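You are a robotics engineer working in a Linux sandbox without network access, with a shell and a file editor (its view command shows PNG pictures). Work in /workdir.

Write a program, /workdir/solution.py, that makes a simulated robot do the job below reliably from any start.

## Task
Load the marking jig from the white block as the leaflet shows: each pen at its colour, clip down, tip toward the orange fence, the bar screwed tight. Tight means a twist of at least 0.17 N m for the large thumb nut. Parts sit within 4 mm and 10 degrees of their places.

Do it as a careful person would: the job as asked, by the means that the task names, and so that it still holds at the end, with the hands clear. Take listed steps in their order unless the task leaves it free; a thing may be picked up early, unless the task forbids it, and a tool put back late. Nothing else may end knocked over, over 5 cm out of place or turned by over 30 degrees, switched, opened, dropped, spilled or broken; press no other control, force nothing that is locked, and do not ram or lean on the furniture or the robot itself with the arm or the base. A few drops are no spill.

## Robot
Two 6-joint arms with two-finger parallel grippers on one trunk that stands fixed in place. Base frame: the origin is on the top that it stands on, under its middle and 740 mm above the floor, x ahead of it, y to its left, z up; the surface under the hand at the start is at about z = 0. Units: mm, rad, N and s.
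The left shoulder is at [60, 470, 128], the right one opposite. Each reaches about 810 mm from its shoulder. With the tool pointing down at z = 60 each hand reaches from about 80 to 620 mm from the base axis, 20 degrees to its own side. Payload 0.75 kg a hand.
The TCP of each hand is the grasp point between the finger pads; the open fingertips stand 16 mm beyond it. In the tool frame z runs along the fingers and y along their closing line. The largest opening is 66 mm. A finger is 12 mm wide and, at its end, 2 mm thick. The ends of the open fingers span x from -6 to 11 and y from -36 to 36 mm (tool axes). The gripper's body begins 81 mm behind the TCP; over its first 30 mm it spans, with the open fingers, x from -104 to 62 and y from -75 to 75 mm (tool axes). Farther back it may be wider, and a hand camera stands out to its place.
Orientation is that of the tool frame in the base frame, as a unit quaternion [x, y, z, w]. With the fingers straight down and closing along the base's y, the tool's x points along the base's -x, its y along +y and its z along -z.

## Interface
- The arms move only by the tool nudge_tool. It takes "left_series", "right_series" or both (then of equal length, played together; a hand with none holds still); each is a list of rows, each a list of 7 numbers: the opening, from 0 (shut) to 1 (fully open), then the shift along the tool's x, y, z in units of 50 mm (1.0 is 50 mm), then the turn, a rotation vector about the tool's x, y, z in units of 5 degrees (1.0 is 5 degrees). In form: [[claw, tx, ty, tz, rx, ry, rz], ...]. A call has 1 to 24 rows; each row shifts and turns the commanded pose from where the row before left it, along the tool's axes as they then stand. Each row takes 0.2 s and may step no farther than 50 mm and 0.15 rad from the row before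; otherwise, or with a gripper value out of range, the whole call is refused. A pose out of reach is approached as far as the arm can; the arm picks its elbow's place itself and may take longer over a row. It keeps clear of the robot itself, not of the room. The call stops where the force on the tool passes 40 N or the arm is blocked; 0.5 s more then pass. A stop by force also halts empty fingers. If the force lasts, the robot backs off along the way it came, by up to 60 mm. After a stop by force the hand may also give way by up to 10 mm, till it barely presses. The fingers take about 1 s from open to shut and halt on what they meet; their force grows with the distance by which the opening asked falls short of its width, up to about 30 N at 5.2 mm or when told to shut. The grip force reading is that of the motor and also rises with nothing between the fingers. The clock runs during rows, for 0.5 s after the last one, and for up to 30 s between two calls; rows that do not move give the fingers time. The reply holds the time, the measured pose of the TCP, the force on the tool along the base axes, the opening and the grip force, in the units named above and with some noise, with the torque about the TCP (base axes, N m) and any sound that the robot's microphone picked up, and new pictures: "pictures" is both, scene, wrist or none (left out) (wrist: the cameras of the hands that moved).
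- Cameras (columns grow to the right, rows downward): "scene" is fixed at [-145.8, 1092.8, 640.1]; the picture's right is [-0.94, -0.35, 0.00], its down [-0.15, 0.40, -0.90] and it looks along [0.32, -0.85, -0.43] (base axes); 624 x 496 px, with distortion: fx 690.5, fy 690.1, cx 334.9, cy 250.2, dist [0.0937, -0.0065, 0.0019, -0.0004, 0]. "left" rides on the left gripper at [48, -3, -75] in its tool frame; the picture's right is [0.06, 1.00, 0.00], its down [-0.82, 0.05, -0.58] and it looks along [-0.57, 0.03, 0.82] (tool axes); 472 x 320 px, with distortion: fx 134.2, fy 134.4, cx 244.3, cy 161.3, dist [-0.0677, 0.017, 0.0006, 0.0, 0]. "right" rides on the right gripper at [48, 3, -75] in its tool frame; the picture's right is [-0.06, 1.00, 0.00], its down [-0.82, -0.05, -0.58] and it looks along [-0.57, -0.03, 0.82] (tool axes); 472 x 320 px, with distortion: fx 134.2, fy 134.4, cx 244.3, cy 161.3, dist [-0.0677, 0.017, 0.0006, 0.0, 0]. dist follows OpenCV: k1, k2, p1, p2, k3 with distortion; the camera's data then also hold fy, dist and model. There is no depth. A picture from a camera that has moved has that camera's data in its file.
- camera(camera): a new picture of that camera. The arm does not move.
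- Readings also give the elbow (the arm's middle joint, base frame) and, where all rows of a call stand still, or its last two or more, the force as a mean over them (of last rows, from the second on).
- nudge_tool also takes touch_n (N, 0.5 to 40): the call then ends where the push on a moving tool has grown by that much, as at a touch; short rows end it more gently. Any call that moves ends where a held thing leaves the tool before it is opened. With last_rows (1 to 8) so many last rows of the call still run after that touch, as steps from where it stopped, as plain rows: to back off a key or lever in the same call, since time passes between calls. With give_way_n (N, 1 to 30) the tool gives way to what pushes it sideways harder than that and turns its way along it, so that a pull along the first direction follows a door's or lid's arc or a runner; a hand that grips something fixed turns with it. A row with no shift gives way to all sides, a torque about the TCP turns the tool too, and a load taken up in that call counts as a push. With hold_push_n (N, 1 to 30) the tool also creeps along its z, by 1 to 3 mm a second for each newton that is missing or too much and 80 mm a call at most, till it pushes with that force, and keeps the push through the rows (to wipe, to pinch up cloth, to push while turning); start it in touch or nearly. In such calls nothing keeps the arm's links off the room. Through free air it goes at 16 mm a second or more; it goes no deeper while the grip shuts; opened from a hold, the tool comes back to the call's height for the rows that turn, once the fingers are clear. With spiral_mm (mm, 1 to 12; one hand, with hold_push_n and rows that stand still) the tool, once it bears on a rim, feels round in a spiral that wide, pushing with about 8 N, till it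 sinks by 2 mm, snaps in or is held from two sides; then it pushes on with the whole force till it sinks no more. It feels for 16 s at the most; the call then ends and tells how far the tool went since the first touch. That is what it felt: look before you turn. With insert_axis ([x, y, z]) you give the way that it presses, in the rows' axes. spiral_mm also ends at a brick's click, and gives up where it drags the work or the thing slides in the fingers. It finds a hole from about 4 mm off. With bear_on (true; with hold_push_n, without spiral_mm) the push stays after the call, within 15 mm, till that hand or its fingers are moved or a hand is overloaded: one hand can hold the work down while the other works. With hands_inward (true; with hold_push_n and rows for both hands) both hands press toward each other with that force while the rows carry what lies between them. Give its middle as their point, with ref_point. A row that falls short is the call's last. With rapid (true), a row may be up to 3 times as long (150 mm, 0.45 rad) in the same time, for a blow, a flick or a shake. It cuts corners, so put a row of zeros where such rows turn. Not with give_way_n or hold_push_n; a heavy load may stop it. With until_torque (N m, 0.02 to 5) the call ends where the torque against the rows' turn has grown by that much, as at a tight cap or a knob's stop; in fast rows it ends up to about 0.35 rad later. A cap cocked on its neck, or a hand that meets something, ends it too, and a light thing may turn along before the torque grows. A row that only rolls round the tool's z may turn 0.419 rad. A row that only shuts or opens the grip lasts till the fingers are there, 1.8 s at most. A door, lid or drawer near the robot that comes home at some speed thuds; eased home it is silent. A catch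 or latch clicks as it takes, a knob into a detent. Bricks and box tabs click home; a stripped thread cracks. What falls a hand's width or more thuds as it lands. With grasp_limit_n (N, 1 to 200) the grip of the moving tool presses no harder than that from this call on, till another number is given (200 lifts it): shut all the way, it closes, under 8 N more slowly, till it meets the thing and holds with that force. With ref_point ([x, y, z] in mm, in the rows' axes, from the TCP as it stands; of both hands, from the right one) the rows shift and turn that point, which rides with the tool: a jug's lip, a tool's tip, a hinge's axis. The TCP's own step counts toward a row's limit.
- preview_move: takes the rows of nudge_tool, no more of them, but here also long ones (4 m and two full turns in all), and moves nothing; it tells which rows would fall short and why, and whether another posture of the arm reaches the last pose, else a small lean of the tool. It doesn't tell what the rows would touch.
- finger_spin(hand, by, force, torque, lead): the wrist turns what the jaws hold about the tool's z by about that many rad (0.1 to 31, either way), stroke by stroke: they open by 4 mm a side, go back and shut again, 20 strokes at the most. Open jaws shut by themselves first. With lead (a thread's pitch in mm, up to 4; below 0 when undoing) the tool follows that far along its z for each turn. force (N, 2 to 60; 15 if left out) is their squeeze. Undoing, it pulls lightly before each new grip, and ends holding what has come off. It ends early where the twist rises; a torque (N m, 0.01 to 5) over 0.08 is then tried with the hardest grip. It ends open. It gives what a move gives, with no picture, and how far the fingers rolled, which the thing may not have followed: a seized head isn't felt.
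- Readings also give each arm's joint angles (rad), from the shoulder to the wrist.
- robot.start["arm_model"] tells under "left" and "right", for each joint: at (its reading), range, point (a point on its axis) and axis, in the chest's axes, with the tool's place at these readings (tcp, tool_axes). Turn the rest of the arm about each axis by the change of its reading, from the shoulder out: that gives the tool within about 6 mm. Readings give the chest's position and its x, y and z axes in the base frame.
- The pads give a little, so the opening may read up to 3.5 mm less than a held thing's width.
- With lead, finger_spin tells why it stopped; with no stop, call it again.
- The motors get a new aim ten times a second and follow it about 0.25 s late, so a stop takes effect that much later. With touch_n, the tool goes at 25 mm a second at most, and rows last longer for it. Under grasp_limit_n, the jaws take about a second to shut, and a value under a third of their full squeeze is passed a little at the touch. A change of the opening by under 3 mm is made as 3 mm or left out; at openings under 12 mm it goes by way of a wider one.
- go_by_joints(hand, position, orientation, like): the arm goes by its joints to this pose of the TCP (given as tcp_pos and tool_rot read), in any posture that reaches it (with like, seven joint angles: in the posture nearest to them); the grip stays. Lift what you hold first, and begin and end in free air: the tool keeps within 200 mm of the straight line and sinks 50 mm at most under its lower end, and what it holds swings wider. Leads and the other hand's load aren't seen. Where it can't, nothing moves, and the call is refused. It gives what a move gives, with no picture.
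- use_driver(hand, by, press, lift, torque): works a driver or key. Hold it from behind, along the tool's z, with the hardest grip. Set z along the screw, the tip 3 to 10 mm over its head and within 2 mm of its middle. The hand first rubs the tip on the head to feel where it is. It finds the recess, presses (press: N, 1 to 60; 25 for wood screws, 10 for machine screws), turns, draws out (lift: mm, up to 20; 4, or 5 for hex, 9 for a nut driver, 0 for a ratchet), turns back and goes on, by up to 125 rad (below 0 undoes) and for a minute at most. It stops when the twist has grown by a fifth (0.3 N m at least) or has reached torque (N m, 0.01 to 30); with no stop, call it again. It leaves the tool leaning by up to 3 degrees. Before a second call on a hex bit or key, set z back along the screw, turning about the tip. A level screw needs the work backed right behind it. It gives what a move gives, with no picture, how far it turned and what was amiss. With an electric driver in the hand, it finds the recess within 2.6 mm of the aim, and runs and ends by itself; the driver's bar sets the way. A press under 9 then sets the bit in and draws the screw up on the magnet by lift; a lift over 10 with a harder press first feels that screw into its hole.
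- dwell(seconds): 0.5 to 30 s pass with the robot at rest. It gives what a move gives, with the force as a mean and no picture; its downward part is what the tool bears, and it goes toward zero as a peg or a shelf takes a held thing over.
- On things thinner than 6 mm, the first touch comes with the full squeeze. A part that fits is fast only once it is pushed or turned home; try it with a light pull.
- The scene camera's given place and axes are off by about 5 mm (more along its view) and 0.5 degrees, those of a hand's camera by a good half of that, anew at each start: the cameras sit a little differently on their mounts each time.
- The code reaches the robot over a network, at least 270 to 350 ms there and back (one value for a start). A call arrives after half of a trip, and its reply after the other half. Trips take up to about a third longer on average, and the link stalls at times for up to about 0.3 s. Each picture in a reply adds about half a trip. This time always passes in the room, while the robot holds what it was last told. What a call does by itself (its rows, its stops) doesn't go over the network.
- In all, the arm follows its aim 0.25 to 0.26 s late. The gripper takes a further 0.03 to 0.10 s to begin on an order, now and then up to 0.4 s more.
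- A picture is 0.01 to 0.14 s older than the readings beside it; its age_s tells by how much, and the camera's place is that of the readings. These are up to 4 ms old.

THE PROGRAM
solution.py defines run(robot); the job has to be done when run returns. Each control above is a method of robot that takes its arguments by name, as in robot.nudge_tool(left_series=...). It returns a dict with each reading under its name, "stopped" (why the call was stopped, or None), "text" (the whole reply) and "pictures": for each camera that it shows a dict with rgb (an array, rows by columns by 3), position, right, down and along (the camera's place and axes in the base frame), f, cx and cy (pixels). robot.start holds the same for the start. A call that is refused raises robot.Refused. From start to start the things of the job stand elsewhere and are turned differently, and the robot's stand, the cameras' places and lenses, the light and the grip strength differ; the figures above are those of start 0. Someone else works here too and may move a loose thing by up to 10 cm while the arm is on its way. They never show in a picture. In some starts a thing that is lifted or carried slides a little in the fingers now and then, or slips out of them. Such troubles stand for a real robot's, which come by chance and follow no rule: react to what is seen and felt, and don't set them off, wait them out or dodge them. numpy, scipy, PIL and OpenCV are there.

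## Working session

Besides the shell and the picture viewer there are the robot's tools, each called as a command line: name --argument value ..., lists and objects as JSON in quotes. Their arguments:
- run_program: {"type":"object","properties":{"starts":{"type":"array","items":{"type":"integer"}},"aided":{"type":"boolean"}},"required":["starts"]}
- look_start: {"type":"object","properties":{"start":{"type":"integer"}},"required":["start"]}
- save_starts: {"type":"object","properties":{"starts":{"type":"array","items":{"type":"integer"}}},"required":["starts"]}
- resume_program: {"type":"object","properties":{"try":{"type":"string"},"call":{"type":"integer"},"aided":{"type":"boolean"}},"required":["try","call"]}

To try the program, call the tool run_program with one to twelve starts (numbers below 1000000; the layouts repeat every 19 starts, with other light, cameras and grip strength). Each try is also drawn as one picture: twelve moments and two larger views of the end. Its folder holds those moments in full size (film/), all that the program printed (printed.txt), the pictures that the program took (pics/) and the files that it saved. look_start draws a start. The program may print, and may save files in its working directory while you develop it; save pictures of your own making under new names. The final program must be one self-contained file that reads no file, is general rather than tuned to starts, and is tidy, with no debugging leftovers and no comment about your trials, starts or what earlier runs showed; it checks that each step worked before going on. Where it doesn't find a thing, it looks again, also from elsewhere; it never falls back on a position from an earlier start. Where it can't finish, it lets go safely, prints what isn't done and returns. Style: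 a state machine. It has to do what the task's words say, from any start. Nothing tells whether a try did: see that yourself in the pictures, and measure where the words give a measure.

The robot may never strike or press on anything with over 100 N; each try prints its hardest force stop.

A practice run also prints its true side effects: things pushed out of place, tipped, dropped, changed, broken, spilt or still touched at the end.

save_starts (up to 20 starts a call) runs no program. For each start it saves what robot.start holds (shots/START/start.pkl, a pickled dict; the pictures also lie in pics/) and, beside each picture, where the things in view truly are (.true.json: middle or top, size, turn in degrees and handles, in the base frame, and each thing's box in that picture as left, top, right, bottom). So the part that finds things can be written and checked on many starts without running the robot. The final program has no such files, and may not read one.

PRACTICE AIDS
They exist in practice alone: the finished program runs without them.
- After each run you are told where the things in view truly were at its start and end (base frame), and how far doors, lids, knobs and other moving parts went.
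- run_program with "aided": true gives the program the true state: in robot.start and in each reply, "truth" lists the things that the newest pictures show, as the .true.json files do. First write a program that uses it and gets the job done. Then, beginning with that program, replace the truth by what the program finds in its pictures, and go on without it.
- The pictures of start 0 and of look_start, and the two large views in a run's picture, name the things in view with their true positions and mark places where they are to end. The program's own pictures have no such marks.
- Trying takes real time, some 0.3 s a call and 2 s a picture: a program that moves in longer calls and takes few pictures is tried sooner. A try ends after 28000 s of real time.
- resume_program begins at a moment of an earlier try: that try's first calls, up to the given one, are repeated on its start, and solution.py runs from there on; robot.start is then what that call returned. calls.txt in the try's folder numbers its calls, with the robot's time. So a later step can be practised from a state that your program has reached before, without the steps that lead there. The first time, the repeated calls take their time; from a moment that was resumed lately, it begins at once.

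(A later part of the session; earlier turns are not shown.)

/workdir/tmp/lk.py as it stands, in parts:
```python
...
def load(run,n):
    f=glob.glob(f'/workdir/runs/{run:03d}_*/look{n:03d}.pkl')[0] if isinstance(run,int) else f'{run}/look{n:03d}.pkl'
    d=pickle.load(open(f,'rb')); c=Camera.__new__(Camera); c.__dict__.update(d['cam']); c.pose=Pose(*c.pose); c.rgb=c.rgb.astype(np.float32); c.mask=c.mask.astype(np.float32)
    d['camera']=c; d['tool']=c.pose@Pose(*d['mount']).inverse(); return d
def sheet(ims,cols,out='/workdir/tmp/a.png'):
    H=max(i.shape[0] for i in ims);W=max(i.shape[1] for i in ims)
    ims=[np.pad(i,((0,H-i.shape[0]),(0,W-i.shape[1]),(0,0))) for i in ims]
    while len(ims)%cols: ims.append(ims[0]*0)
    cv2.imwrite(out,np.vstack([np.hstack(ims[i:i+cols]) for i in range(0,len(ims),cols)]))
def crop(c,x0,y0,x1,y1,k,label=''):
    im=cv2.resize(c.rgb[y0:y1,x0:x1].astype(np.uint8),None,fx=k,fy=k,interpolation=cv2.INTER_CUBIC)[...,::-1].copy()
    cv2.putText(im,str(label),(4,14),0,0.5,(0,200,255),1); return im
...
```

```bash
cd /workdir && for s in 148 150 153; do echo "=== $s"; grep -v "^look\|^      settle\|^   top\|clearness\|^   down\|^   hold" runs/041_start$s/log.txt | grep -v "== lift_pen\|== turn_pen\|== lay_pen" | cut -c1-170 | head -70; done
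```

```text
=== 148
== wake_up t 0.0 calls 0 cpu 0 
== find_station t 2.0 calls 2 cpu 1 
== read_strip t 8.4 calls 6 cpu 8 
== read_block t 28.3 calls 14 cpu 9 
   colours ['blue', 'blue', 'blue', 'red', 'red', 'green', 'green', 'black', 'grey', 'grey'] dict_values([['red', 'red'], ['blue', 'blue'], ['black'], ['blue', 'blue'], [
== survey t 38.5 calls 20 cpu 10 
   bar [448.25  47.81  21.07] False 127 0.98
   survey [('bar', array([448.,  48.,  19.])), ('nut', array([192., -94.,   8.])), ('nut', array([ 119., -291.,    8.]))] [[505.0, -214.0, -1.0], [524.0, 265.0, 2.0]]
   seat 2 [ 0.2   0.34  0.9  -0.   -0.22 -0.28] 0.77 blue blue
   seat 1 [ 1.39 -0.16  1.19 -0.    0.17  0.17] 0.73 blue blue
   seat 0 [ 0.69  0.31  1.    0.    0.07 -0.08] 0.87 blue blue
   seat 4 [ 0.14  0.28  1.13  0.   -0.38 -0.17] 0.85 red red
   seat 3 [ 1.63  0.16  0.97  0.   -0.16  0.11] 0.82 red red
   seat 6 [ 0.77  0.45  1.31  0.   -0.13 -0.47] 0.72 green green
   seat 5 [ 1.04  0.29  1.27  0.    0.12 -0.08] 0.75 green green
lay_pen: TEST DROP grey row 15 at [404.  38.  83.] [ 0.79  0.37 -0.49] w 0.0
== recover t 602.9 calls 288 cpu 40 9
the pen has slipped out of the left hand
== check_hole t 615.7 calls 294 cpu 40 9
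== check_hole t 619.7 calls 297 cpu 41 9
== check_hole t 623.3 calls 300 cpu 41 9
== check_hole t 627.2 calls 303 cpu 41 9
== check_hole t 630.9 calls 306 cpu 41 9
== check_hole t 635.4 calls 309 cpu 42 9
== check_hole t 639.0 calls 312 cpu 42 9
== check_hole t 642.8 calls 315 cpu 42 9
== search_pens t 646.4 calls 318 cpu 42 9
   stripe 0.49 [285.73 227.33  20.  ] 0
   stripe 0.39 [347.23 -80.17  20.  ] 90
   stripe 0.33 [276.32 -79.66  20.  ] 88
   stripe 0.15 [394.68 122.9   20.  ] 156
   stripe 0.31 [ 346.98 -101.42   20.  ] 90
   stripe 0.27 [407.07 -77.99  20.  ] 88
   stripe 0.18 [415.52  52.43  20.  ] 82
   pen grey [(0.76, -0.01), (0.59, 0.03), (0.75, -0.01), (0.66, -0.02), (0.58, -0.02), (0.72, 0.01)] [347.08 -84.24  34.38] [-0.    1.    0.05] grey
   pen grey [(0.59, 0.02), (0.58, -0.02), (0.58, 0.02), (0.58, -0.0), (0.59, -0.0), (0.63, 0.03)] [406.2  -71.15   4.29] [-0.   -1.   -0.03] black
   stripe 0.33 [345.26 -74.8   20.  ] 88
   stripe 0.26 [237.74 -99.29  20.  ] 92
   stripe 0.19 [ 306.66 -148.5    20.  ] 178
   pen grey [(0.68, -0.04), (0.69, -0.03), (0.69, -0.04), (0.57, 0.01), (0.61, 0.0), (0.59, -0.01)] [343.41 -84.69  36.57] [-0.03  1.    0.09] grey
   pen grey [(0.44, -0.11), (0.4, -0.01), (0.5, -0.06), (0.59, 0.05), (0.36, -0.01), (0.46, 0.08)] [234.17 -64.72  16.05] [-0.   -1.   -0.02] grey
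   pen grey [(0.38, 0.03), (0.39, -0.03), (0.41, 0.02), (0.42, 0.03), (0.4, 0.07), (0.42, -0.01)] [ 320.77 -144.62   32.15] [0.98 0.08 0.17] grey
   stripe 0.33 [264.61 154.88  20.  ] 0
   stripe 0.2 [233.17  72.87  20.  ] 88
   stripe 0.19 [423.47 226.94  20.  ] 4
   stripe 0.43 [309.36 220.63  20.  ] 0
   stripe 0.29 [324.35 286.17  20.  ] 78
   stripe 0.21 [232.97  73.2   20.  ] 88
   pen grey [(0.4, 0.1), (0.38, 0.1), (0.25, -0.02), (0.39, 0.02), (0.39, 0.01), (0.33, -0.1)] [307.22 211.93  58.48] [ 1.   -0.02  0.03] grey
   pen grey [(0.16, 0.0), (0.16, 0.0), (0.08, -0.01), (0.08, -0.02), (0.12, 0.03), (0.09, -0.03)] [313.62 277.47  51.33] [0.22 0.97 0.07] grey
   pen grey [(0.59, -0.08), (0.53, -0.14), (0.43, -0.14), (0.53, 0.09), (0.53, 0.05), (0.58, 0.08)] [235.98  63.44  28.41] [-0.02 -0.99 -0.12] grey
   stripe 0.07 [170.16  89.23  20.  ] 94
   stripe 0.24 [480.22 196.69  20.  ] 90
   stripe 0.21 [405.82 115.94  20.  ] 88
   stripe 0.11 [387.22 237.19  20.  ] 0
   pen grey [(0.42, 0.04), (0.42, 0.01), (0.42, 0.03), (0.42, 0.01), (0.37, 0.04), (0.44, 0.01)] [476.44 194.22   0.17] [-0.15  0.98  0.12] grey
   pen grey [(0.38, 0.0), (0.37, -0.04), (0.28, -0.06), (0.38, 0.03), (0.39, 0.06), (0.33, -0.0)] [403.01 101.65   6.08] [-0.02 -1.    0.07] grey
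   stripe 0.53 [489.67 -56.1   20.  ] 86
   stripe 0.4 [ 347.57 -101.     20.  ] 90
   stripe 0.35 [ 275.57 -101.     20.  ] 90
   stripe 0.73 [462.57 -51.63  20.  ] 88
   stripe 0.61 [496.8  -59.06  20.  ] 86
   stripe 0.31 [ 403.18 -162.34   20.  ] 66
   pen grey [(0.5, -0.02), (0.49, 0.01), (0.6, 0.0), (0.51, 0.03), (0.37, 0.04), (0.49, -0.04)] [460.2  -50.62  10.75] [0.14 0.98 0.16] grey
   pen grey [(0.55, -0.01), (0.42, 0.07), (0.63, 0.08), (0.59, -0.03), (0.6, -0.02), (0.6, -0.21)] [498.93 -54.46   4.43] [0.03 0.94 0.33] grey
   pen grey [(0.0, -0.0), (0.0, -0.0), (0.0, -0.07), (0.0, 0.03), (0.0, 0.0), (0.0, -0.04)] [ 406.66 -161.88   13.52] [-0.38 -0.92 -0.13] grey
== lift_stray t 718.9 calls 354 cpu 60 9
   stray plan right [ 1.   12.    0.09 -0.26  2.5 ] 26.0
   pen grey [(0.57, -0.13), (0.57, -0.09), (0.5, 0.26), (0.44, -0.01), (0.46, 0.07), (0.6, -0.17)] [499.05 -44.69   5.9 ] [0.07 1.   0.06] grey
lift_stray: the grey pen is not where it was seen
=== 150
== wake_up t 0.0 calls 0 cpu 0 
== find_station t 2.2 calls 2 cpu 1 
== read_strip t 8.2 calls 6 cpu 8 
== read_block t 28.3 calls 14 cpu 9 
   colours ['blue', 'blue', 'blue', 'red', 'red', 'green', 'green', 'black', 'grey', 'grey'] dict_values([['red', 'red'], ['blue', 'blue'], ['black'], ['blue', 'blue'], [
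== survey t 38.9 calls 20 cpu 11 
   bar [460.02  -0.58  21.07] False 128 0.96
   survey [('bar', array([460.,  -1.,  21.])), ('nut', array([ 422., -193.,    8.])), ('nut', array([ 336., -181.,    8.]))] [[480.0, -155.0, 3.0], [523.0, 323.0, -2.0]]
   seat 2 [ 0.9   0.23  1.21  0.    0.06 -0.19] 0.83 blue blue
   seat 1 [ 0.81  0.33  1.12 -0.    0.59 -0.17] 0.75 blue blue
   seat 0 [ 0.25  0.37  1.13  0.   -0.29 -0.02] 0.85 blue blue
   seat 4 [ 0.93  0.3   1.2  -0.   -0.1  -0.14] 0.86 red red
   seat 3 [ 0.8   0.35  1.29 -0.   -0.2  -0.3 ] 0.85 red red
   seat 6 [-0.31  0.13  1.58 -0.   -0.49  0.19] 0.77 green green
   seat 5 [ 0.28  0.33  1.54  0.   -0.27 -0.22] 0.85 green green
lay_pen: nudge_tool was refused: the rows must be a list of 1 to 24 entries
== recover t 600.1 calls 281 cpu 41 9
== return_pen t 603.1 calls 282 cpu 41 9
   into hole 0 [ 1.26  2.74 -0.5 ]
lift_pen: TEST DROP grey row 4 at [428. 280. 104.] [-0.    0.01 -1.  ] w 10.6
== recover t 653.8 calls 305 cpu 45 9
== return_pen t 656.1 calls 306 cpu 45 9
return_pen: the pen does not lie in the fingers as it should
== recover t 656.1 calls 307 cpu 46 9
== put_pen_aside t 660.2 calls 308 cpu 46 9
   seat 9 [ 2.09 -0.22  0.42  0.    0.73 -0.24] 0.82 grey grey
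== lift_stray t 761.0 calls 357 cpu 50 9
   stray plan left [1.   0.   0.52 0.   0.5 ] 26.0
   pen grey [(0.42, -0.02), (0.31, -0.02), (0.48, 0.18), (0.33, -0.02), (0.31, -0.03), (0.5, -0.14)] [159.05 195.81   4.43] [ 0.98 -0.01  0.21] grey
lift_stray: the grey pen is not where it was seen
== recover t 767.3 calls 360 cpu 51 9
== check_hole t 782.8 calls 366 cpu 51 9
== check_hole t 786.8 calls 369 cpu 51 9
== check_hole t 790.5 calls 372 cpu 52 9
== check_hole t 794.2 calls 375 cpu 52 9
== check_hole t 798.0 calls 378 cpu 52 9
== check_hole t 801.7 calls 381 cpu 53 9
== check_hole t 806.4 calls 384 cpu 53 9
== check_hole t 810.0 calls 387 cpu 53 9
== check_hole t 814.1 calls 390 cpu 54 9
== search_pens t 817.9 calls 393 cpu 54 9
   stripe 0.73 [ 308.13 -121.62   20.  ] 0
   stripe 0.56 [284.13 227.88  20.  ] 0
   stripe 0.37 [347.13 -52.62  20.  ] 90
   stripe 0.58 [ 309.38 -117.37   20.  ] 0
   stripe 0.26 [ 295.88 -198.37   20.  ] 0
   stripe 0.22 [347.85 -51.2   20.  ] 88
   pen grey [(0.78, 0.4), (0.64, 0.31), (0.79, 0.42), (0.56, -0.39), (0.57, -0.29), (0.48, -0.11)] [ 312.86 -117.06   35.09] [ 1.    0.   -0.07] grey
   pen grey [(0.35, 0.05), (0.48, -0.04), (0.36, 0.05), (0.48, 0.09), (0.53, 0.04), (0.38, 0.01)] [ 283.65 -192.29   11.03] [-1.   -0.01 -0.03] grey
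   pen grey [(0.57, 0.02), (0.57, -0.04), (0.6, -0.01), (0.58, -0.01), (0.6, 0.02), (0.57, 0.01)] [344.22 -61.01  38.03] [-0.02 -1.   -0.06] grey
   stripe 0.17 [395.55 124.51  20.  ] 158
   stripe 0.56 [ 307.88 -120.37   20.  ] 0
   stripe 0.36 [406.88 -46.87  20.  ] 90
   stripe 0.21 [435.38 -66.37  20.  ] 90
   pen grey [(0.87, 0.19), (0.78, 0.19), (0.85, 0.17), (0.0, -0.21), (0.0, 0.17), (0.0, -0.26)] [ 310.32 -116.66   29.97] [0.99 0.04 0.14] grey
   pen grey [(0.43, -0.01), (0.45, -0.01), (0.46, -0.01), (0.55, -0.02), (0.56, -0.01), (0.6, -0.0)] [405.51 -48.42   5.81] [-0.01 -1.    0.02] grey
   pen grey [(0.73, 0.01), (0.73, -0.03), (0.78, 0.03), (0.74, -0.02), (0.69, 0.0), (0.71, 0.08)] [441.64 -46.4   19.5 ] [-0.04  1.    0.07] grey
   stripe 0.22 [232.66  72.    20.  ] 90
   stripe 0.18 [396.16 288.    20.  ] 0
   stripe 0.07 [338.91  79.25  20.  ] 90
   stripe 0.6 [ 308.35 -118.43   20.  ] 0
   stripe 0.4 [485.83 -75.61  20.  ] 88
   stripe 0.29 [347.35 -50.93  20.  ] 90
   stripe 0.39 [ 492.13 -101.31   20.  ] 82
   stripe 0.23 [ 412.65 -142.37   20.  ] 80
   stripe 0.1 [414.33 -12.11  20.  ] 90
   pen grey [(0.43, -0.05), (0.41, 0.02), (0.41, -0.01), (0.42, 0.03), (0.41, 0.02), (0.47, 0.04)] [488.02 -90.78   5.64] [-0.08 -1.   -0.04] grey
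   pen grey [(0.0, -0.12), (0.0, -0.13), (0.42, -0.19), (0.0, 0.13), (0.42, 0.16), (0.0, 0.2)] [ 405.48 -149.33    7.44] [ 0.06 -0.99 -0.15] black
   stripe 0.46 [492.21 -79.43  20.  ] 88
   stripe 0.33 [347.4  -99.89  20.  ] 88
=== 153
== wake_up t 0.0 calls 0 cpu 0 
== find_station t 2.0 calls 2 cpu 1 
== read_strip t 7.9 calls 6 cpu 8 
== read_block t 26.6 calls 14 cpu 9 
   colours ['blue', 'blue', 'blue', 'red', 'red', 'green', 'green', 'black', 'grey', 'grey'] dict_values([['red', 'red'], ['blue', 'blue'], ['black'], ['blue', 'blue'], [
== survey t 37.0 calls 20 cpu 10 
   bar [460.46  -0.67  21.11] False 129 0.93
   survey [('bar', array([460.,  -1.,  21.])), ('nut', array([ 417., -150.,    8.])), ('nut', array([ 230., -280.,    8.]))] [[478.0, -225.0, -2.0], [487.0, 254.0, 5.0]]
   seat 2 [ 0.29  0.26  1.34  0.   -0.43 -0.25] 0.72 blue blue
   seat 1 [ 0.84  0.17  0.92 -0.    0.11  0.05] 0.81 blue blue
   seat 0 [-1.11  0.15  1.04  0.   -1.1   0.17] 0.79 blue blue
   seat 4 [ 0.68  0.2   0.76  0.   -0.24  0.  ] 0.82 red red
   seat 3 [ 1.58  0.38  0.94  0.    0.06 -0.19] 0.87 red red
   seat 6 [-0.    0.34  1.29 -0.    0.08 -0.31] 0.84 green green
   seat 5 [ 1.5   0.34  1.34 -0.   -0.17 -0.15] 0.75 green green
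lay_pen: TEST DROP grey row 1 at [ 313. -120.   46.] [1.   0.01 0.01] w 0.0
== recover t 575.6 calls 276 cpu 42 9
the pen has slipped out of the left hand
== check_hole t 589.1 calls 282 cpu 42 9
== check_hole t 593.0 calls 285 cpu 42 9
== check_hole t 596.4 calls 288 cpu 43 9
== check_hole t 600.1 calls 291 cpu 43 9
== check_hole t 603.8 calls 294 cpu 43 9
== check_hole t 608.1 calls 297 cpu 43 9
== check_hole t 611.6 calls 300 cpu 44 9
== check_hole t 615.4 calls 303 cpu 44 9
== search_pens t 619.0 calls 306 cpu 44 9
   stripe 0.72 [ 297.79 -125.13   20.  ] 0
   stripe 0.59 [285.79 227.37  20.  ] 0
   stripe 0.43 [482.29 113.37  20.  ] 90
   stripe 0.57 [ 326.04 -116.38   20.  ] 0
   stripe 0.28 [ 305.04 -198.88   20.  ] 0
   stripe 0.25 [347.7  -99.64  20.  ] 92
   pen grey [(0.85, 0.48), (0.84, 0.48), (0.78, 0.31), (0.58, -0.12), (0.7, -0.46), (0.59, -0.16)] [ 312.95 -116.84   24.72] [ 1.   -0.    0.04] grey
   pen grey [(0.42, 0.07), (0.4, 0.03), (0.4, -0.01), (0.4, -0.07), (0.41, -0.07), (0.39, 0.05)] [ 303.21 -202.92   16.41] [ 1. -0. -0.] grey
   pen grey [(0.6, 0.04), (0.53, 0.02), (0.51, -0.01), (0.57, 0.01), (0.57, 0.03), (0.6, -0.02)] [346.68 -84.96  29.35] [-0.02  1.    0.08] grey
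== lift_stray t 633.1 calls 314 cpu 49 9
   stray plan left [ 1.    0.    0.52 -0.26  0.5 ] 26.0
   pen grey [(0.83, 0.39), (0.83, 0.39), (0.83, 0.39), (0.57, -0.45), (0.62, -0.36), (0.62, -0.39)] [ 312.18 -117.15   29.02] [ 1.   -0.01  0.01] grey
== return_pen t 661.2 calls 325 cpu 51 9
   into hole 0 [0.39 1.44 0.28]
lay_pen: TEST DROP grey row 9 at [426. 172. 137.] [ 0.32  0.38 -0.87] w 0.0
== recover t 716.5 calls 349 cpu 54 9
the pen has slipped out of the left hand
== check_hole t 727.5 calls 354 cpu 55 9
== check_hole t 731.3 calls 357 cpu 55 9
== check_hole t 734.7 calls 360 cpu 55 9
== check_hole t 738.4 calls 363 cpu 55 9
== check_hole t 741.9 calls 366 cpu 56 9
== check_hole t 746.1 calls 369 cpu 56 9
== check_hole t 749.5 calls 372 cpu 56 9
== check_hole t 753.2 calls 375 cpu 56 9
== search_pens t 756.7 calls 378 cpu 56 9
   stripe 0.72 [284.62 229.33  20.  ] 0
   stripe 0.46 [404.62  83.83  20.  ] 90
   stripe 0.38 [483.   22.9  20. ] 92
   stripe 0.1 [396.04 125.96  20.  ] 158
   stripe 0.57 [486.83  80.87  20.  ] 86
   stripe 0.54 [407.37  98.58  20.  ] 90
   stripe 0.12 [487.58 -52.    20.  ] 94
   pen grey [(0.66, -0.02), (0.63, -0.03), (0.66, -0.02), (0.66, 0.04), (0.75, 0.09), (0.66, 0.02)] [481.95  47.94  11.21] [-0.06 -0.99  0.15] grey
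   pen grey [(0.55, 0.06), (0.52, 0.2), (0.42, -0.09), (0.59, 0.04), (0.56, -0.06), (0.55, -0.05)] [407.4   86.27   5.42] [-0.    0.99 -0.11] grey
== lift_stray t 778.0 calls 388 cpu 60 9
lift_stray: no grip for the grey pen
== recover t 778.0 calls 388 cpu 61 9
== check_hole t 791.2 calls 393 cpu 61 9
== check_hole t 795.1 calls 396 cpu 62 9
== check_hole t 798.5 calls 399 cpu 62 9
== check_hole t 802.2 calls 402 cpu 62 9
== check_hole t 805.7 calls 405 cpu 62 9
```

```bash
cd /workdir && for r in $(ls runs | cut -d_ -f1 | sort -u); do n=$(ls -d runs/${r}_* | wc -l); d=$(ls -d runs/${r}_* | head -1); a=$(cat runs/${r}_*/log.txt 2>/dev/null | grep -c HELD); t=$(cat runs/${r}_*/log.txt 2>/dev/null | grep -c "TEST DROP"); s=$(cat runs/${r}_*/log.txt runs/${r}_*/printed.txt 2>/dev/null | grep -c "left the tool"); sl=$(cat runs/${r}_*/log.txt runs/${r}_*/printed.txt 2>/dev/null | grep -c "has slid\|does not lie in the fingers"); echo "$r n=$n held=$a testdrop=$t left=$s slid=$sl $(ls -d runs/${r}_* | sed 's/.*start//' | tr '\n' ' ')"; done
```

```text
002 n=1 held=0 testdrop=0 left=0 slid=0 1 
003 n=1 held=0 testdrop=0 left=0 slid=0 6 
004 n=1 held=0 testdrop=0 left=0 slid=0 3 
005 n=1 held=0 testdrop=0 left=0 slid=0 3 
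006 n=2 held=0 testdrop=0 left=0 slid=0 3 5 
007 n=6 held=0 testdrop=0 left=0 slid=0 0 10 12 17 3 5 
008 n=4 held=0 testdrop=0 left=0 slid=0 14 18 3 5 
009 n=1 held=0 testdrop=0 left=0 slid=0 18 
010 n=1 held=0 testdrop=0 left=0 slid=0 3 
011 n=1 held=0 testdrop=0 left=0 slid=0 3 
012 n=4 held=0 testdrop=0 left=0 slid=0 14 2 3 5 
013 n=10 held=0 testdrop=0 left=0 slid=0 19 20 21 22 23 24 25 26 27 28 
014 n=9 held=0 testdrop=0 left=0 slid=0 29 30 31 32 33 34 35 36 37 
015 n=2 held=45 testdrop=0 left=3 slid=14 40 41 
016 n=6 held=184 testdrop=0 left=0 slid=29 42 43 44 45 46 47 
017 n=1 held=0 testdrop=0 left=0 slid=0 47 
018 n=3 held=89 testdrop=0 left=0 slid=0 36 41 47 
019 n=4 held=56 testdrop=11 left=3 slid=0 48 49 50 51 
020 n=12 held=358 testdrop=0 left=3 slid=6 57 58 59 61 62 63 65 67 69 71 72 73 
021 n=8 held=232 testdrop=0 left=0 slid=0 59 62 63 65 67 69 72 76 
022 n=1 held=0 testdrop=0 left=0 slid=0 67 
023 n=1 held=0 testdrop=0 left=0 slid=0 67 
024 n=1 held=0 testdrop=0 left=0 slid=0 67 
025 n=6 held=18 testdrop=10 left=0 slid=2 77 78 79 80 81 82 
026 n=8 held=165 testdrop=0 left=0 slid=0 83 84 85 86 87 88 89 90 
027 n=1 held=20 testdrop=1 left=0 slid=0 83 
028 n=1 held=7 testdrop=4 left=0 slid=0 83 
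029 n=1 held=8 testdrop=0 left=0 slid=0 83 
030 n=6 held=148 testdrop=17 left=2 slid=0 84 85 86 87 88 89 
031 n=1 held=2 testdrop=0 left=0 slid=0 88 
032 n=1 held=2 testdrop=0 left=0 slid=0 89 
033 n=1 held=9 testdrop=0 left=0 slid=0 86 
034 n=1 held=9 testdrop=0 left=0 slid=0 87 
035 n=12 held=360 testdrop=0 left=0 slid=4 100 101 102 91 92 93 94 95 96 97 98 99 
036 n=12 held=337 testdrop=0 left=0 slid=2 101 103 104 105 106 107 108 109 110 111 112 113 
037 n=12 held=358 testdrop=0 left=0 slid=4 108 110 114 115 116 117 118 119 120 121 122 123 
038 n=12 held=350 testdrop=0 left=0 slid=2 124 125 126 127 128 129 130 131 132 133 134 135 
039 n=12 held=0 testdrop=0 left=4 slid=0 136 137 138 139 140 141 142 143 144 145 146 147 
040 n=4 held=121 testdrop=0 left=0 slid=0 139 142 143 145 
041 n=8 held=193 testdrop=14 left=9 slid=8 142 148 149 150 151 152 153 154 
```

```bash
cd /workdir && for s in 139 143 145; do echo "== $s"; cat runs/039_start$s/printed.txt | cut -c1-200; done; grep -n "left the tool" runs/039_start1*/calls.txt | cut -c1-300
```

```text
== 139
lift_nut: the nut is no longer there
lift_nut: the right hand fell short of its aim
lift_nut: stopped in row 6 (right hand): the held thing left the tool; the commanded pose is now the measured one
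the nut has slipped out of the right hand
The jig is loaded.
== 143
drag_bar: the bar had to be dragged clear
lift_bar: the right fingers shut to 0.0 mm instead of 19.5
drag_bar: the bar had to be dragged clear
drag_bar: the bar had to be dragged clear
put_bar_aside: stopped in row 8 (right hand): the held thing left the tool; the commanded pose is now the measured one
the bar has slipped out of the right hand
The jig is loaded.
== 145
set_nut: stopped in row 7 (right hand): the held thing left the tool; the commanded pose is now the measured one
the nut has slipped out of the right hand
lift_nut: stopped in row 8 (right hand): the force on the tool passed its limit at 40 N (the readings are from after the stop); the commanded pose is now the measured one
lift_nut: the nut is not where it was seen
set_nut: stopped in row 1 (left hand): the held thing left the tool; the commanded pose is now the measured one
the nut has slipped out of the left hand
lift_nut: the nut stands on its head
The jig is loaded.
```

```bash
cd /workdir && grep -n -A4 "== lift_stray" runs/041_start150/log.txt | cut -c1-200 | head -50; cat tmp/lk.py; grep -n "def find_pen" -A32 src/d_sight.py; grep -n "def dottedness" -A22 src/d_sight.py
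```

```text
207:== lift_stray t 761.0 calls 357 cpu 50 9
208-   stray plan left [1.   0.   0.52 0.   0.5 ] 26.0
209-look 83 left t=767 n=245 good=0.79 tool [ 1.   1.4 -1. ] [ 0.   0.2 -0. ] 
210-   pen grey [(0.42, -0.02), (0.31, -0.02), (0.48, 0.18), (0.33, -0.02), (0.31, -0.03), (0.5, -0.14)] [159.05 195.81   4.43] [ 0.98 -0.01  0.21] grey
211-lift_stray: the grey pen is not where it was seen
--
312:== lift_stray t 953.3 calls 454 cpu 89 9
313-   stray plan left [1.   0.   0.52 0.   4.5 ] 26.0
314-look 108 left t=965 n=374 good=0.84 tool [-0.1  0.7 -1.1] [ 0.3 -0.  -0. ] 
315-   pen grey [(0.49, 0.29), (0.42, 0.33), (0.45, 0.24), (0.52, -0.41), (0.48, -0.37), (0.44, -0.31)] [169.98 194.76  -4.94] [ 1.   -0.04  0.02] grey
316-lift_stray: the grey pen is not where it was seen
--
428:== lift_stray t 1142.6 calls 546 cpu 130 9
429-   stray plan left [1.   0.   0.52 0.   0.5 ] 26.0
430-look 135 left t=1154 n=389 good=0.86 tool [ 0.2  0.3 -1. ] [ 0.4 -0.1  0. ] 
431-   pen grey [(0.5, 0.33), (0.4, 0.32), (0.49, 0.3), (0.48, -0.03), (0.51, -0.02), (0.56, -0.25)] [164.64 190.3    3.3 ] [ 1.   -0.   -0.07] grey
432-lift_stray: the grey pen is not where it was seen
--
555:== lift_stray t 1327.5 calls 643 cpu 164 9
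556-   stray plan left [-1.   12.    0.52  0.    2.5 ] 26.0
557-look 161 left t=1333 n=162 good=0.78 tool [ 0.5  0.2 -0.7] [-0.1  0.1  0.1] 
558-   pen grey [(0.52, 0.23), (0.49, 0.07), (0.56, 0.41), (0.53, -0.03), (0.52, -0.3), (0.54, -0.37)] [164.06 192.81   4.57] [ 1.   -0.01 -0.02] grey
559-   stray plan left [1.   0.   0.52 0.   4.5 ] 26.0
--
680:== lift_stray t 1604.0 calls 786 cpu 194 7
681-   stray plan left [1.   0.   0.52 0.   4.5 ] 26.0
682-look 197 left t=1616 n=347 good=0.83 tool [-0.2  0.4 -1. ] [ 0.3 -0.1  0.1] 
683-   pen grey [(0.56, 0.25), (0.45, 0.31), (0.48, 0.33), (0.5, -0.22), (0.47, -0.1), (0.46, -0.33)] [165.51 196.26  -0.12] [ 0.99 -0.01  0.15] grey
684-lift_stray: the grey pen is not where it was seen
--
787:== lift_stray t 1816.7 calls 892 cpu 234 7
788-   stray plan left [1.   0.   0.52 0.   2.5 ] 26.0
789-look 226 left t=1828 n=384 good=0.85 tool [-0.2  0.3 -1. ] [0.3 0.1 0.2] 
790-   pen grey [(0.52, 0.34), (0.42, 0.3), (0.53, 0.43), (0.53, -0.07), (0.52, 0.07), (0.39, -0.14)] [166.48 190.56  -2.78] [ 1.   -0.    0.08] grey
791-lift_stray: the grey pen is not where it was seen
--
893:== lift_stray t 2024.6 calls 995 cpu 272 7
894-   stray plan left [1.   0.   0.52 0.   0.5 ] 26.0
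895-look 254 left t=2036 n=335 good=0.84 tool [-0.3  0.3 -0.9] [ 0.2 -0.   0.1] 
896-   pen grey [(0.58, 0.34), (0.42, 0.36), (0.58, 0.34), (0.51, -0.3), (0.56, -0.4), (0.49, -0.36)] [164.44 191.93   2.05] [ 1.   -0.04 -0.09] grey
897-   stray plan left [  1.   -16.     0.52   0.     4.5 ] 26.0
--
945:== lift_stray t 2128.3 calls 1054 cpu 287 7
946-lift_stray: no grip for the grey pen
947-== recover t 2128.3 calls 1054 cpu 288 7
948-== check_hole t 2144.0 calls 1059 cpu 289 7
949-look 270 left t=2148 n=154 good=0.78 tool [ 0.2 -0.6  1. ] [ 0.1 -0.1  0.1] 
--
999:== lift_stray t 2225.4 calls 1111 cpu 306 7
1000-   stray plan left [1.   0.   0.52 0.   2.5 ] 26.0
import sys; sys.path.insert(0,'/workdir')
from lib import *
import glob
def load(run,n):
    f=glob.glob(f'/workdir/runs/{run:03d}_*/look{n:03d}.pkl')[0] if isinstance(run,int) else f'{run}/look{n:03d}.pkl'
    d=pickle.load(open(f,'rb')); c=Camera.__new__(Camera); c.__dict__.update(d['cam']); c.pose=Pose(*c.pose); c.rgb=c.rgb.astype(np.float32); c.mask=c.mask.astype(np.float32)
    d['camera']=c; d['tool']=c.pose@Pose(*d['mount']).inverse(); return d
def sheet(ims,cols,out='/workdir/tmp/a.png'):
    H=max(i.shape[0] for i in ims);W=max(i.shape[1] for i in ims)
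    ims=[np.pad(i,((0,H-i.shape[0]),(0,W-i.shape[1]),(0,0))) for i in ims]
    while len(ims)%cols: ims.append(ims[0]*0)
    cv2.imwrite(out,np.vstack([np.hstack(ims[i:i+cols]) for i in range(0,len(ims),cols)]))
def crop(c,x0,y0,x1,y1,k,label=''):
    im=cv2.resize(c.rgb[y0:y1,x0:x1].astype(np.uint8),None,fx=k,fy=k,interpolation=cv2.INTER_CUBIC)[...,::-1].copy()
    cv2.putText(im,str(label),(4,14),0,0.5,(0,200,255),1); return im
if __name__=='__main__':
    run=int(sys.argv[1]); x0,y0,x1,y1=map(int,sys.argv[2].split(',')); k=float(sys.argv[3]); cols=int(sys.argv[4])
    sheet([crop(load(run,int(n))['camera'],x0,y0,x1,y1,k,n) for n in sys.argv[5:]],cols)
369:def find_pen(camera, stripe, colour, solids):
370-    """How well a pen fits about along this stripe, whichever way it points, and its pose."""
371-    fits = []
372-    for way, shift in itertools.product((Y, -Y), (0, -12, 12)):
373-        pose = at_rest(stripe @ Pose(shift * Y), solids, 116, PEN_RADIUS) @ Pose.from_axes((0, 0, 0), -Z, way)
374-        for across, along, pitch in ((4, 5 if shift else 12, 4), (1.5, 4, 2)):
375-            pose, match = locate_pen(camera, pose, colour, across, along, pitch)
376-        fits.append((match.good * (match.count > 60), pose))
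377-    good, pose = max(fits, key=lambda fit: fit[0] + which_way(camera, fit[1]))
378-    print("   pen", colour, [(round(float(g), 2), round(float(which_way(camera, p)), 2)) for g, p in fits], pose.p, pose.R[:, 2], lying_colour(camera, pose))
379-    return good, pose
380-
381-
382-def lying_colour(camera, pose):
383-    points = facing(camera, pose).outer([(-5.5, side, z) for z in range(-48, 5, 4) for side in (-3.5, -2, 2, 3.5)])
384-    colours, visible = camera.read(camera.project(points))
385-    return colour_name(np.median(colours[visible > 0], 0) / balanced(camera), 0.42) if visible.sum() >= 10 else None
386-
387-
388-def locate_easel(camera, others):
389-    """Pose of the foot of the leaflet's easel, by the outline of the bright sheet; None if that is not clear."""
390-    camera = copy.copy(camera)
391-    rest, block = box((300, 478), (-140, 140), (15, 16), "white"), box((300, 456), (205, 305), (47, 48), "white")
392-    for prism in others + [rest, block]:
393-        camera.hide_prism(prism, 2)
394-    corners = np.array([(0, -210, 1), (0, 210, 1), (193, 210, 265), (193, -210, 265), (0, -210, 1)])
395-    points = np.vstack([np.linspace(a, b, 42)[1:-1] for a, b in zip(corners, corners[1:])])
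396-    directions = np.repeat(np.diff(corners, axis=0), 40, 0)
397-
398-    def fit(start):
399-        """The pose near this one at which the picture gets brighter and warmer into the outline."""
400-        def view(step, _):
401-            pose = start.nudged(step)
353:def dottedness(camera, pose):
354-    """How clearly a pen shows its dots on the half towards the tip: below 0 if that is plain, 0 if it is hidden."""
355-    along, around = np.meshgrid(np.arange(9, 45, 0.5), np.arange(-45, 46, 5) * DEG)
356-    points = facing(camera, pose).outer(np.stack([-5.8 * np.cos(around), 5.8 * np.sin(around), along], -1))
357-    colours, visible = camera.read(camera.project(points))
358-    shades = colours.min(-1) * visible
359-    shades -= visible * shades.sum(1, keepdims=True) / (visible.sum(1, keepdims=True) + 1e-6)
360-    waves = [abs((shades * np.exp(1j * (2 * np.pi * along / 10.35 + count * around))).sum()) for count in (6, -6)]
361-    return visible.mean() * (min(waves) / (np.abs(shades).sum() + 1) - 0.18)
362-
363-
364-def which_way(camera, pose):
365-    """Above 0 if the pen's dots agree with the way that it points in this pose, below 0 if it points the other way."""
366-    return dottedness(camera, pose) - dottedness(camera, pose @ rotation(X, np.pi))
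367-
368-
369-def find_pen(camera, stripe, colour, solids):
370-    """How well a pen fits about along this stripe, whichever way it points, and its pose."""
371-    fits = []
372-    for way, shift in itertools.product((Y, -Y), (0, -12, 12)):
373-        pose = at_rest(stripe @ Pose(shift * Y), solids, 116, PEN_RADIUS) @ Pose.from_axes((0, 0, 0), -Z, way)
374-        for across, along, pitch in ((4, 5 if shift else 12, 4), (1.5, 4, 2)):
375-            pose, match = locate_pen(camera, pose, colour, across, along, pitch)
```

```bash
cd /workdir && python3 - <<'E'
import sys; sys.path.insert(0,'tmp')
from lk import *
ims=[crop(load('runs/041_start150',n)['camera'],100,60,400,300,2,n) for n in (83,108,135,161)]
sheet(ims,2)
E
sed -n 270,352p src/d_sight.py
```

```text
                 for z, r in np.linspace((z0, r0), (z1, r1), count)]
    ends = 4 if colour == "grey" else 16
    for z, radius, width, count, sign in ((50.5, 5.7, 0.7, ends, 1), (-55.7, 5.9, 0.7, ends, -1),
                                          (70.3, 0.5, 1, 4, 0), (-70, 2.7, 0.5, 4, 0)):
        rows += [(-radius * np.cos(a), radius * np.sin(a), z, np.sin(a), np.cos(a), 0, sign)
                 for a in np.linspace(-width, width, count)]
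    rows += [(-5.9, 0, z - 2 * sign, 0, 1, 0, sign) for z in 11.1 + 10.3 * np.arange(4) for sign in (1, -1)]
    rows, pose = np.array(rows), facing(camera, pose)
    edges = Edges(camera, pose.outer(rows[:, :3]), rows[:, 3:6] @ pose.R.T)
    forward = ((camera.project(edges.points + pose.R[:, 2]) - edges.pixels) * edges.across).sum(1)
    edges.contrast = (np.sign(forward) * rows[:, 6])[:, None] * np.ones(3)
    return edges.subset(camera.read(edges.pixels)[1] > 0)


def fit_pen(camera, start, colour, shift, angle, reach):
    """Corrects a pen's pose within these deviations: away from the camera, sideways and lengthways."""
    def view(step, _):
        return pen_edges(camera, start.nudged(step), colour), start.nudged(step).p

    match = Match(view, own_spread(facing(camera, start), shift, (*angle, 0.01)), reach)
    return start.nudged(match.step), match


def locate_pen(camera, pose, colour, across, along, pitch):
    """Corrects a pen's place and direction, searching first sideways and then lengthways."""
    depth, fits = 0.3 * along, []
    for side in (pose, fit_pen(camera, pose, colour, (0.1, across, 0.1), (across, 0.1), 12)[0]):
        for start in (side, fit_pen(camera, side, colour, (depth, 0.2, along), (0.2, pitch), 24)[0]):
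            fits.append(fit_pen(camera, start, colour, (depth, across, along), (across, pitch), 0))
    return max(fits, key=lambda fit: fit[1].good - 0.02 * np.linalg.norm(fit[0].p - pose.p) / along)


def locate_held_pen(camera, pose, colour, outward, sure):
    """Corrects the pose of a pen that may have slid outward in the fingers or, unless sure, in any way."""
    starts = [pose.moved(outward * slide) for slide in (0, 3.5)]
    if not sure:
        starts += [(facing(camera, pose) @ Pose(along * Z, turn(Y * pitch * DEG))).moved(outward * slide)
                   for slide in (-4, 1, 6) for along in (-6, 0, 6) for pitch in (-7, 0, 7)]
    fits = [fit_pen(camera, start, colour, (2, 0.4, 2), (0.4, 1 if sure else 2.5), reach)
            for start in starts for reach in (0, 12)]
    return max(fits, key=lambda fit: fit[1].good - 0.008 * np.linalg.norm(fit[0].p - pose.p))


def pen_in_slot(camera, slot, colour):
    """Pose of the pen at this slot (None if none shows), and whether it lies deep in it."""
    pose, match = locate_pen(camera, lying(slot), colour, 1.5, 3, 1)
    miss = pose.minus(lying(slot))
    print("   seat", slot, miss / [1, 1, 1, DEG, DEG, DEG], round(match.good, 2), colour, lying_colour(camera, pose))
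    if match.good < 0.55:
        return None, False
    return pose, (np.abs(miss) < (3.4, 1.6, 2.8, 1, 2.2 * DEG, 1.4 * DEG)).all()


def pen_likeness(plan, sketch, colour):
    """How much each cell looks like a pen of this colour that the sketch does not explain, from 0 to 1."""
    near, shade, expected = np.ones((5, 5)), plan.colours.max(-1), sketch.max(-1)
    low, high = cv2.erode(expected, near), cv2.dilate(expected, near)
    plain = np.clip((0.3 - np.ptp(plan.colours, axis=-1) / (shade + 0.15)) / 0.1, 0, 1)
    if colour == "black":
        return plain * np.clip((np.minimum(0.42 * low, 0.36) - cv2.erode(shade, near[:2, :2])) / 0.08, 0, 1)
    if colour == "grey":
        bright = (shade - 0.55) / 0.1 * np.where(high < 0.7, 1, 0.4)
        ribbed = (0.88 - cv2.erode(shade, near) / cv2.dilate(shade, near)) / 0.2 * (high - low < 0.05)
        return plain * np.clip(np.where(expected < 0.7, bright * (low > 0.48), ribbed * (shade > 0.45)), 0, 1)
    return tints(plan.colours)[colour] * (cv2.dilate(tints(sketch)[colour], near) < 0.1)


def rough_pens(camera, prisms, colour, middle, span):
    """Scores and poses (y along them) of the stripes that may be a stray pen of this colour, the clearest first."""
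    x, y, _ = middle
    plan = Plan(camera, 20, (x - span, min(x + span, 505)), (max(y - span, -360), y + span), 1.5)
    values, stripes = pen_likeness(plan, plan.sketch(camera.pose.p, prisms), colour).astype(np.float32), []
    values -= cv2.morphologyEx(values, cv2.MORPH_OPEN, np.ones((14, 14)))
    while len(stripes) < 3:
        score, pose = plan.stripe(values, 110, 10)
        print("   stripe", round(score, 2), pose.p, round(np.arctan2(*pose.R[1::-1, 1]) / DEG))
        if score < 0.18:
            break
        stripes.append((score, pose))
        values[(np.abs(pose.inner(plan.points)[..., :2]) < (12, 75)).all(-1)] = 0
    return stripes
```

View /workdir/tmp/a.png

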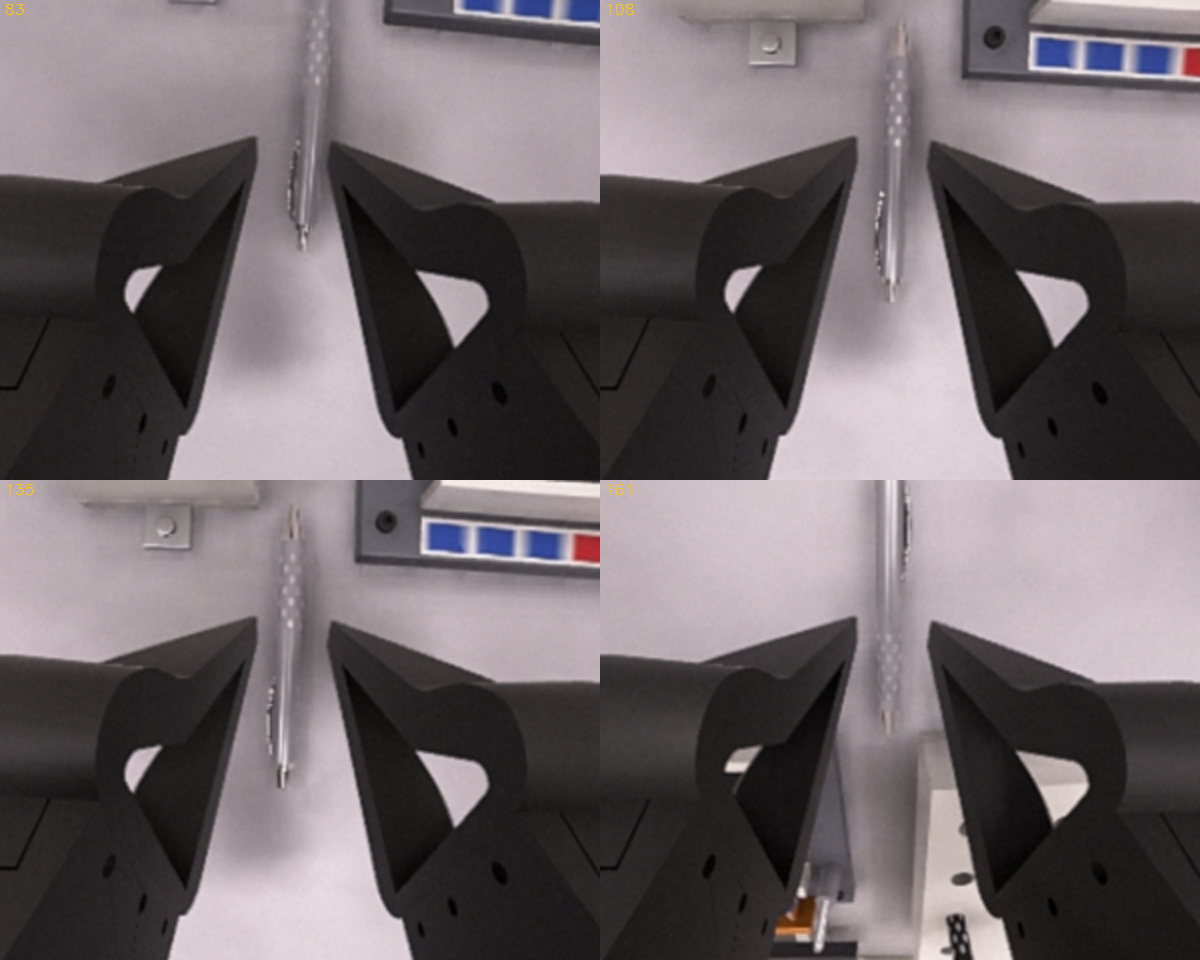

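```bash
cd /workdir && cat tmp/ed.py && grep -n "def at_rest" -A22 src/*.py && cat tmp/t24.py | head -50
```

```text
def edit(p,*pairs):
    s=open(p).read()
    for a,b in pairs:
        if isinstance(a,tuple):
            i=s.index(a[0]); j=s.index(a[1],i) if a[1] else len(s); s=s[:i]+b+s[j:]
        else:
            assert s.count(a)==1,(p,a,s.count(a)); s=s.replace(a,b)
    open(p,'w').write(s)
src/d_sight.py:202:def at_rest(pose, solids, length, radius):
src/d_sight.py-203-    """The pose of a rod (y along it) with the height and slope at which it lies on what is under it."""
src/d_sight.py-204-    steps = np.linspace(-length / 2, length / 2, 80)
src/d_sight.py-205-    heights = np.max([solids.heights(pose.outer(steps[:, None] * Y + side * X)) for side in (-4, 0, 4)], 0)
src/d_sight.py-206-    slope = min(np.linspace(-0.5, 0.5, 201), key=lambda slope: (heights - slope * steps).max() + abs(slope))
src/d_sight.py-207-    return rod_frame(np.r_[pose.p[:2], (heights - slope * steps).max() + radius], pose.R[:, 1] * (1, 1, 0) + Z * slope)
src/d_sight.py-208-
src/d_sight.py-209-
src/d_sight.py-210-def bar_at_rest(pose, solids):
src/d_sight.py-211-    return at_rest(pose, solids, 316, 10) @ ON_EDGE if on_edge(pose) else at_rest(pose, solids, 316, BAR_HALF)
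src/d_sight.py-212-
src/d_sight.py-213-
src/d_sight.py-214-def locate_bar(camera, guesses, others, lengthways=4.0):
src/d_sight.py-215-    """Pose of the bar where it lies, from the guess that fits best; None if it is not there."""
src/d_sight.py-216-    solids, best = Solids(others), (0.55, None)
src/d_sight.py-217-    for pose in guesses:
src/d_sight.py-218-        for share, reach in ((1, 16), (0.4, 8)):
src/d_sight.py-219-            pose = bar_at_rest(pose, solids)
src/d_sight.py-220-            prior = own_spread(along_bar(pose), (4 * share, lengthways * share, 0.5), (0.2, 0.2, 1.5 * share))
src/d_sight.py-221-            pose, match = locate_thing(camera, BAR, pose, others, prior, reach)
src/d_sight.py-222-        print("   bar", pose.p, on_edge(pose), match.count, round(match.good, 2))
src/d_sight.py-223-        if match.count > 30 and match.good > best[0]:
src/d_sight.py-224-            best = match.good + 0.05, bar_at_rest(pose, solids)
# all pen candidates in the looks of search_pens, with their features and whether they are true
import sys; sys.path.insert(0,'/workdir/tmp')
from lk import *
import re, lib
lib.print=lambda *a,**k:None
from multiprocessing import Pool
def station(D):
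    st=Station(); st.strip=D['strip']; st.things=[Thing(k,Pose(p,R),col,seat) for k,p,R,col,seat in D['things']]; return st
def strays(D,st):
    T=[t for t in D['truth'] if 'pen' in t['name'] and 'thick' in t['name'] and 45<t['tilt']<135]
    return [t for t in T if all(np.linalg.norm(t['centre']-p.pose.p)>5.5 for p in st.all('pen'))]
def job(a):
    d,n=a; D=load(d,n); st=station(D); c=D['camera']; out=[]
    if not D['truth'] or c.pose.p[2]>275: return out
    S=strays(D,st)
    for colour in set(st.missing()):
        for score,stripe in rough_pens(c,st.prisms(),colour,c.pose.p,130):
            sol=Solids(st.prisms()); good,pose=find_pen(c,stripe,colour,sol)
            rest=at_rest(along_pen(pose),sol,116,PEN_RADIUS).p[2]
            dist=min([np.linalg.norm((t['centre']-pose.p)[:2]) for t in S],default=99)
            known=any(np.linalg.norm((p.pose.p-pose.p)[:2])<6 for p in st.all('pen'))
            out.append((d[-12:],n,colour,lying_colour(c,pose),round(dist),known,round(score,2),round(good,2),round(dottedness(c,pose),2),round(which_way(c,pose),2),round(pose.p[2]-rest,1),pose.p.round().tolist()))
    return out
if __name__=='__main__':
    jobs=[]
    for f in sorted(glob.glob('/workdir/runs/0[34]*/log.txt')):
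        txt=open(f).read()
        for m in list(re.finditer(r'== search_pens.*?(?=\n==)',txt,re.S))[:5]:
            jobs+=[(f[:-8],int(x)) for x in re.findall(r'look (\d+) ',m.group(0))]
    print(len(jobs))
    R=sum(Pool(2).map(job,jobs),[]); pickle.dump(R,open('/workdir/tmp/cands.pkl','wb'))
    for r in sorted(R,key=lambda r:(r[2] in('grey','black'),r[4]>9,-r[7])):
        if r[7]>0.45 and not r[5] and r[2]==r[3] or r[4]<10: print(*r)
```

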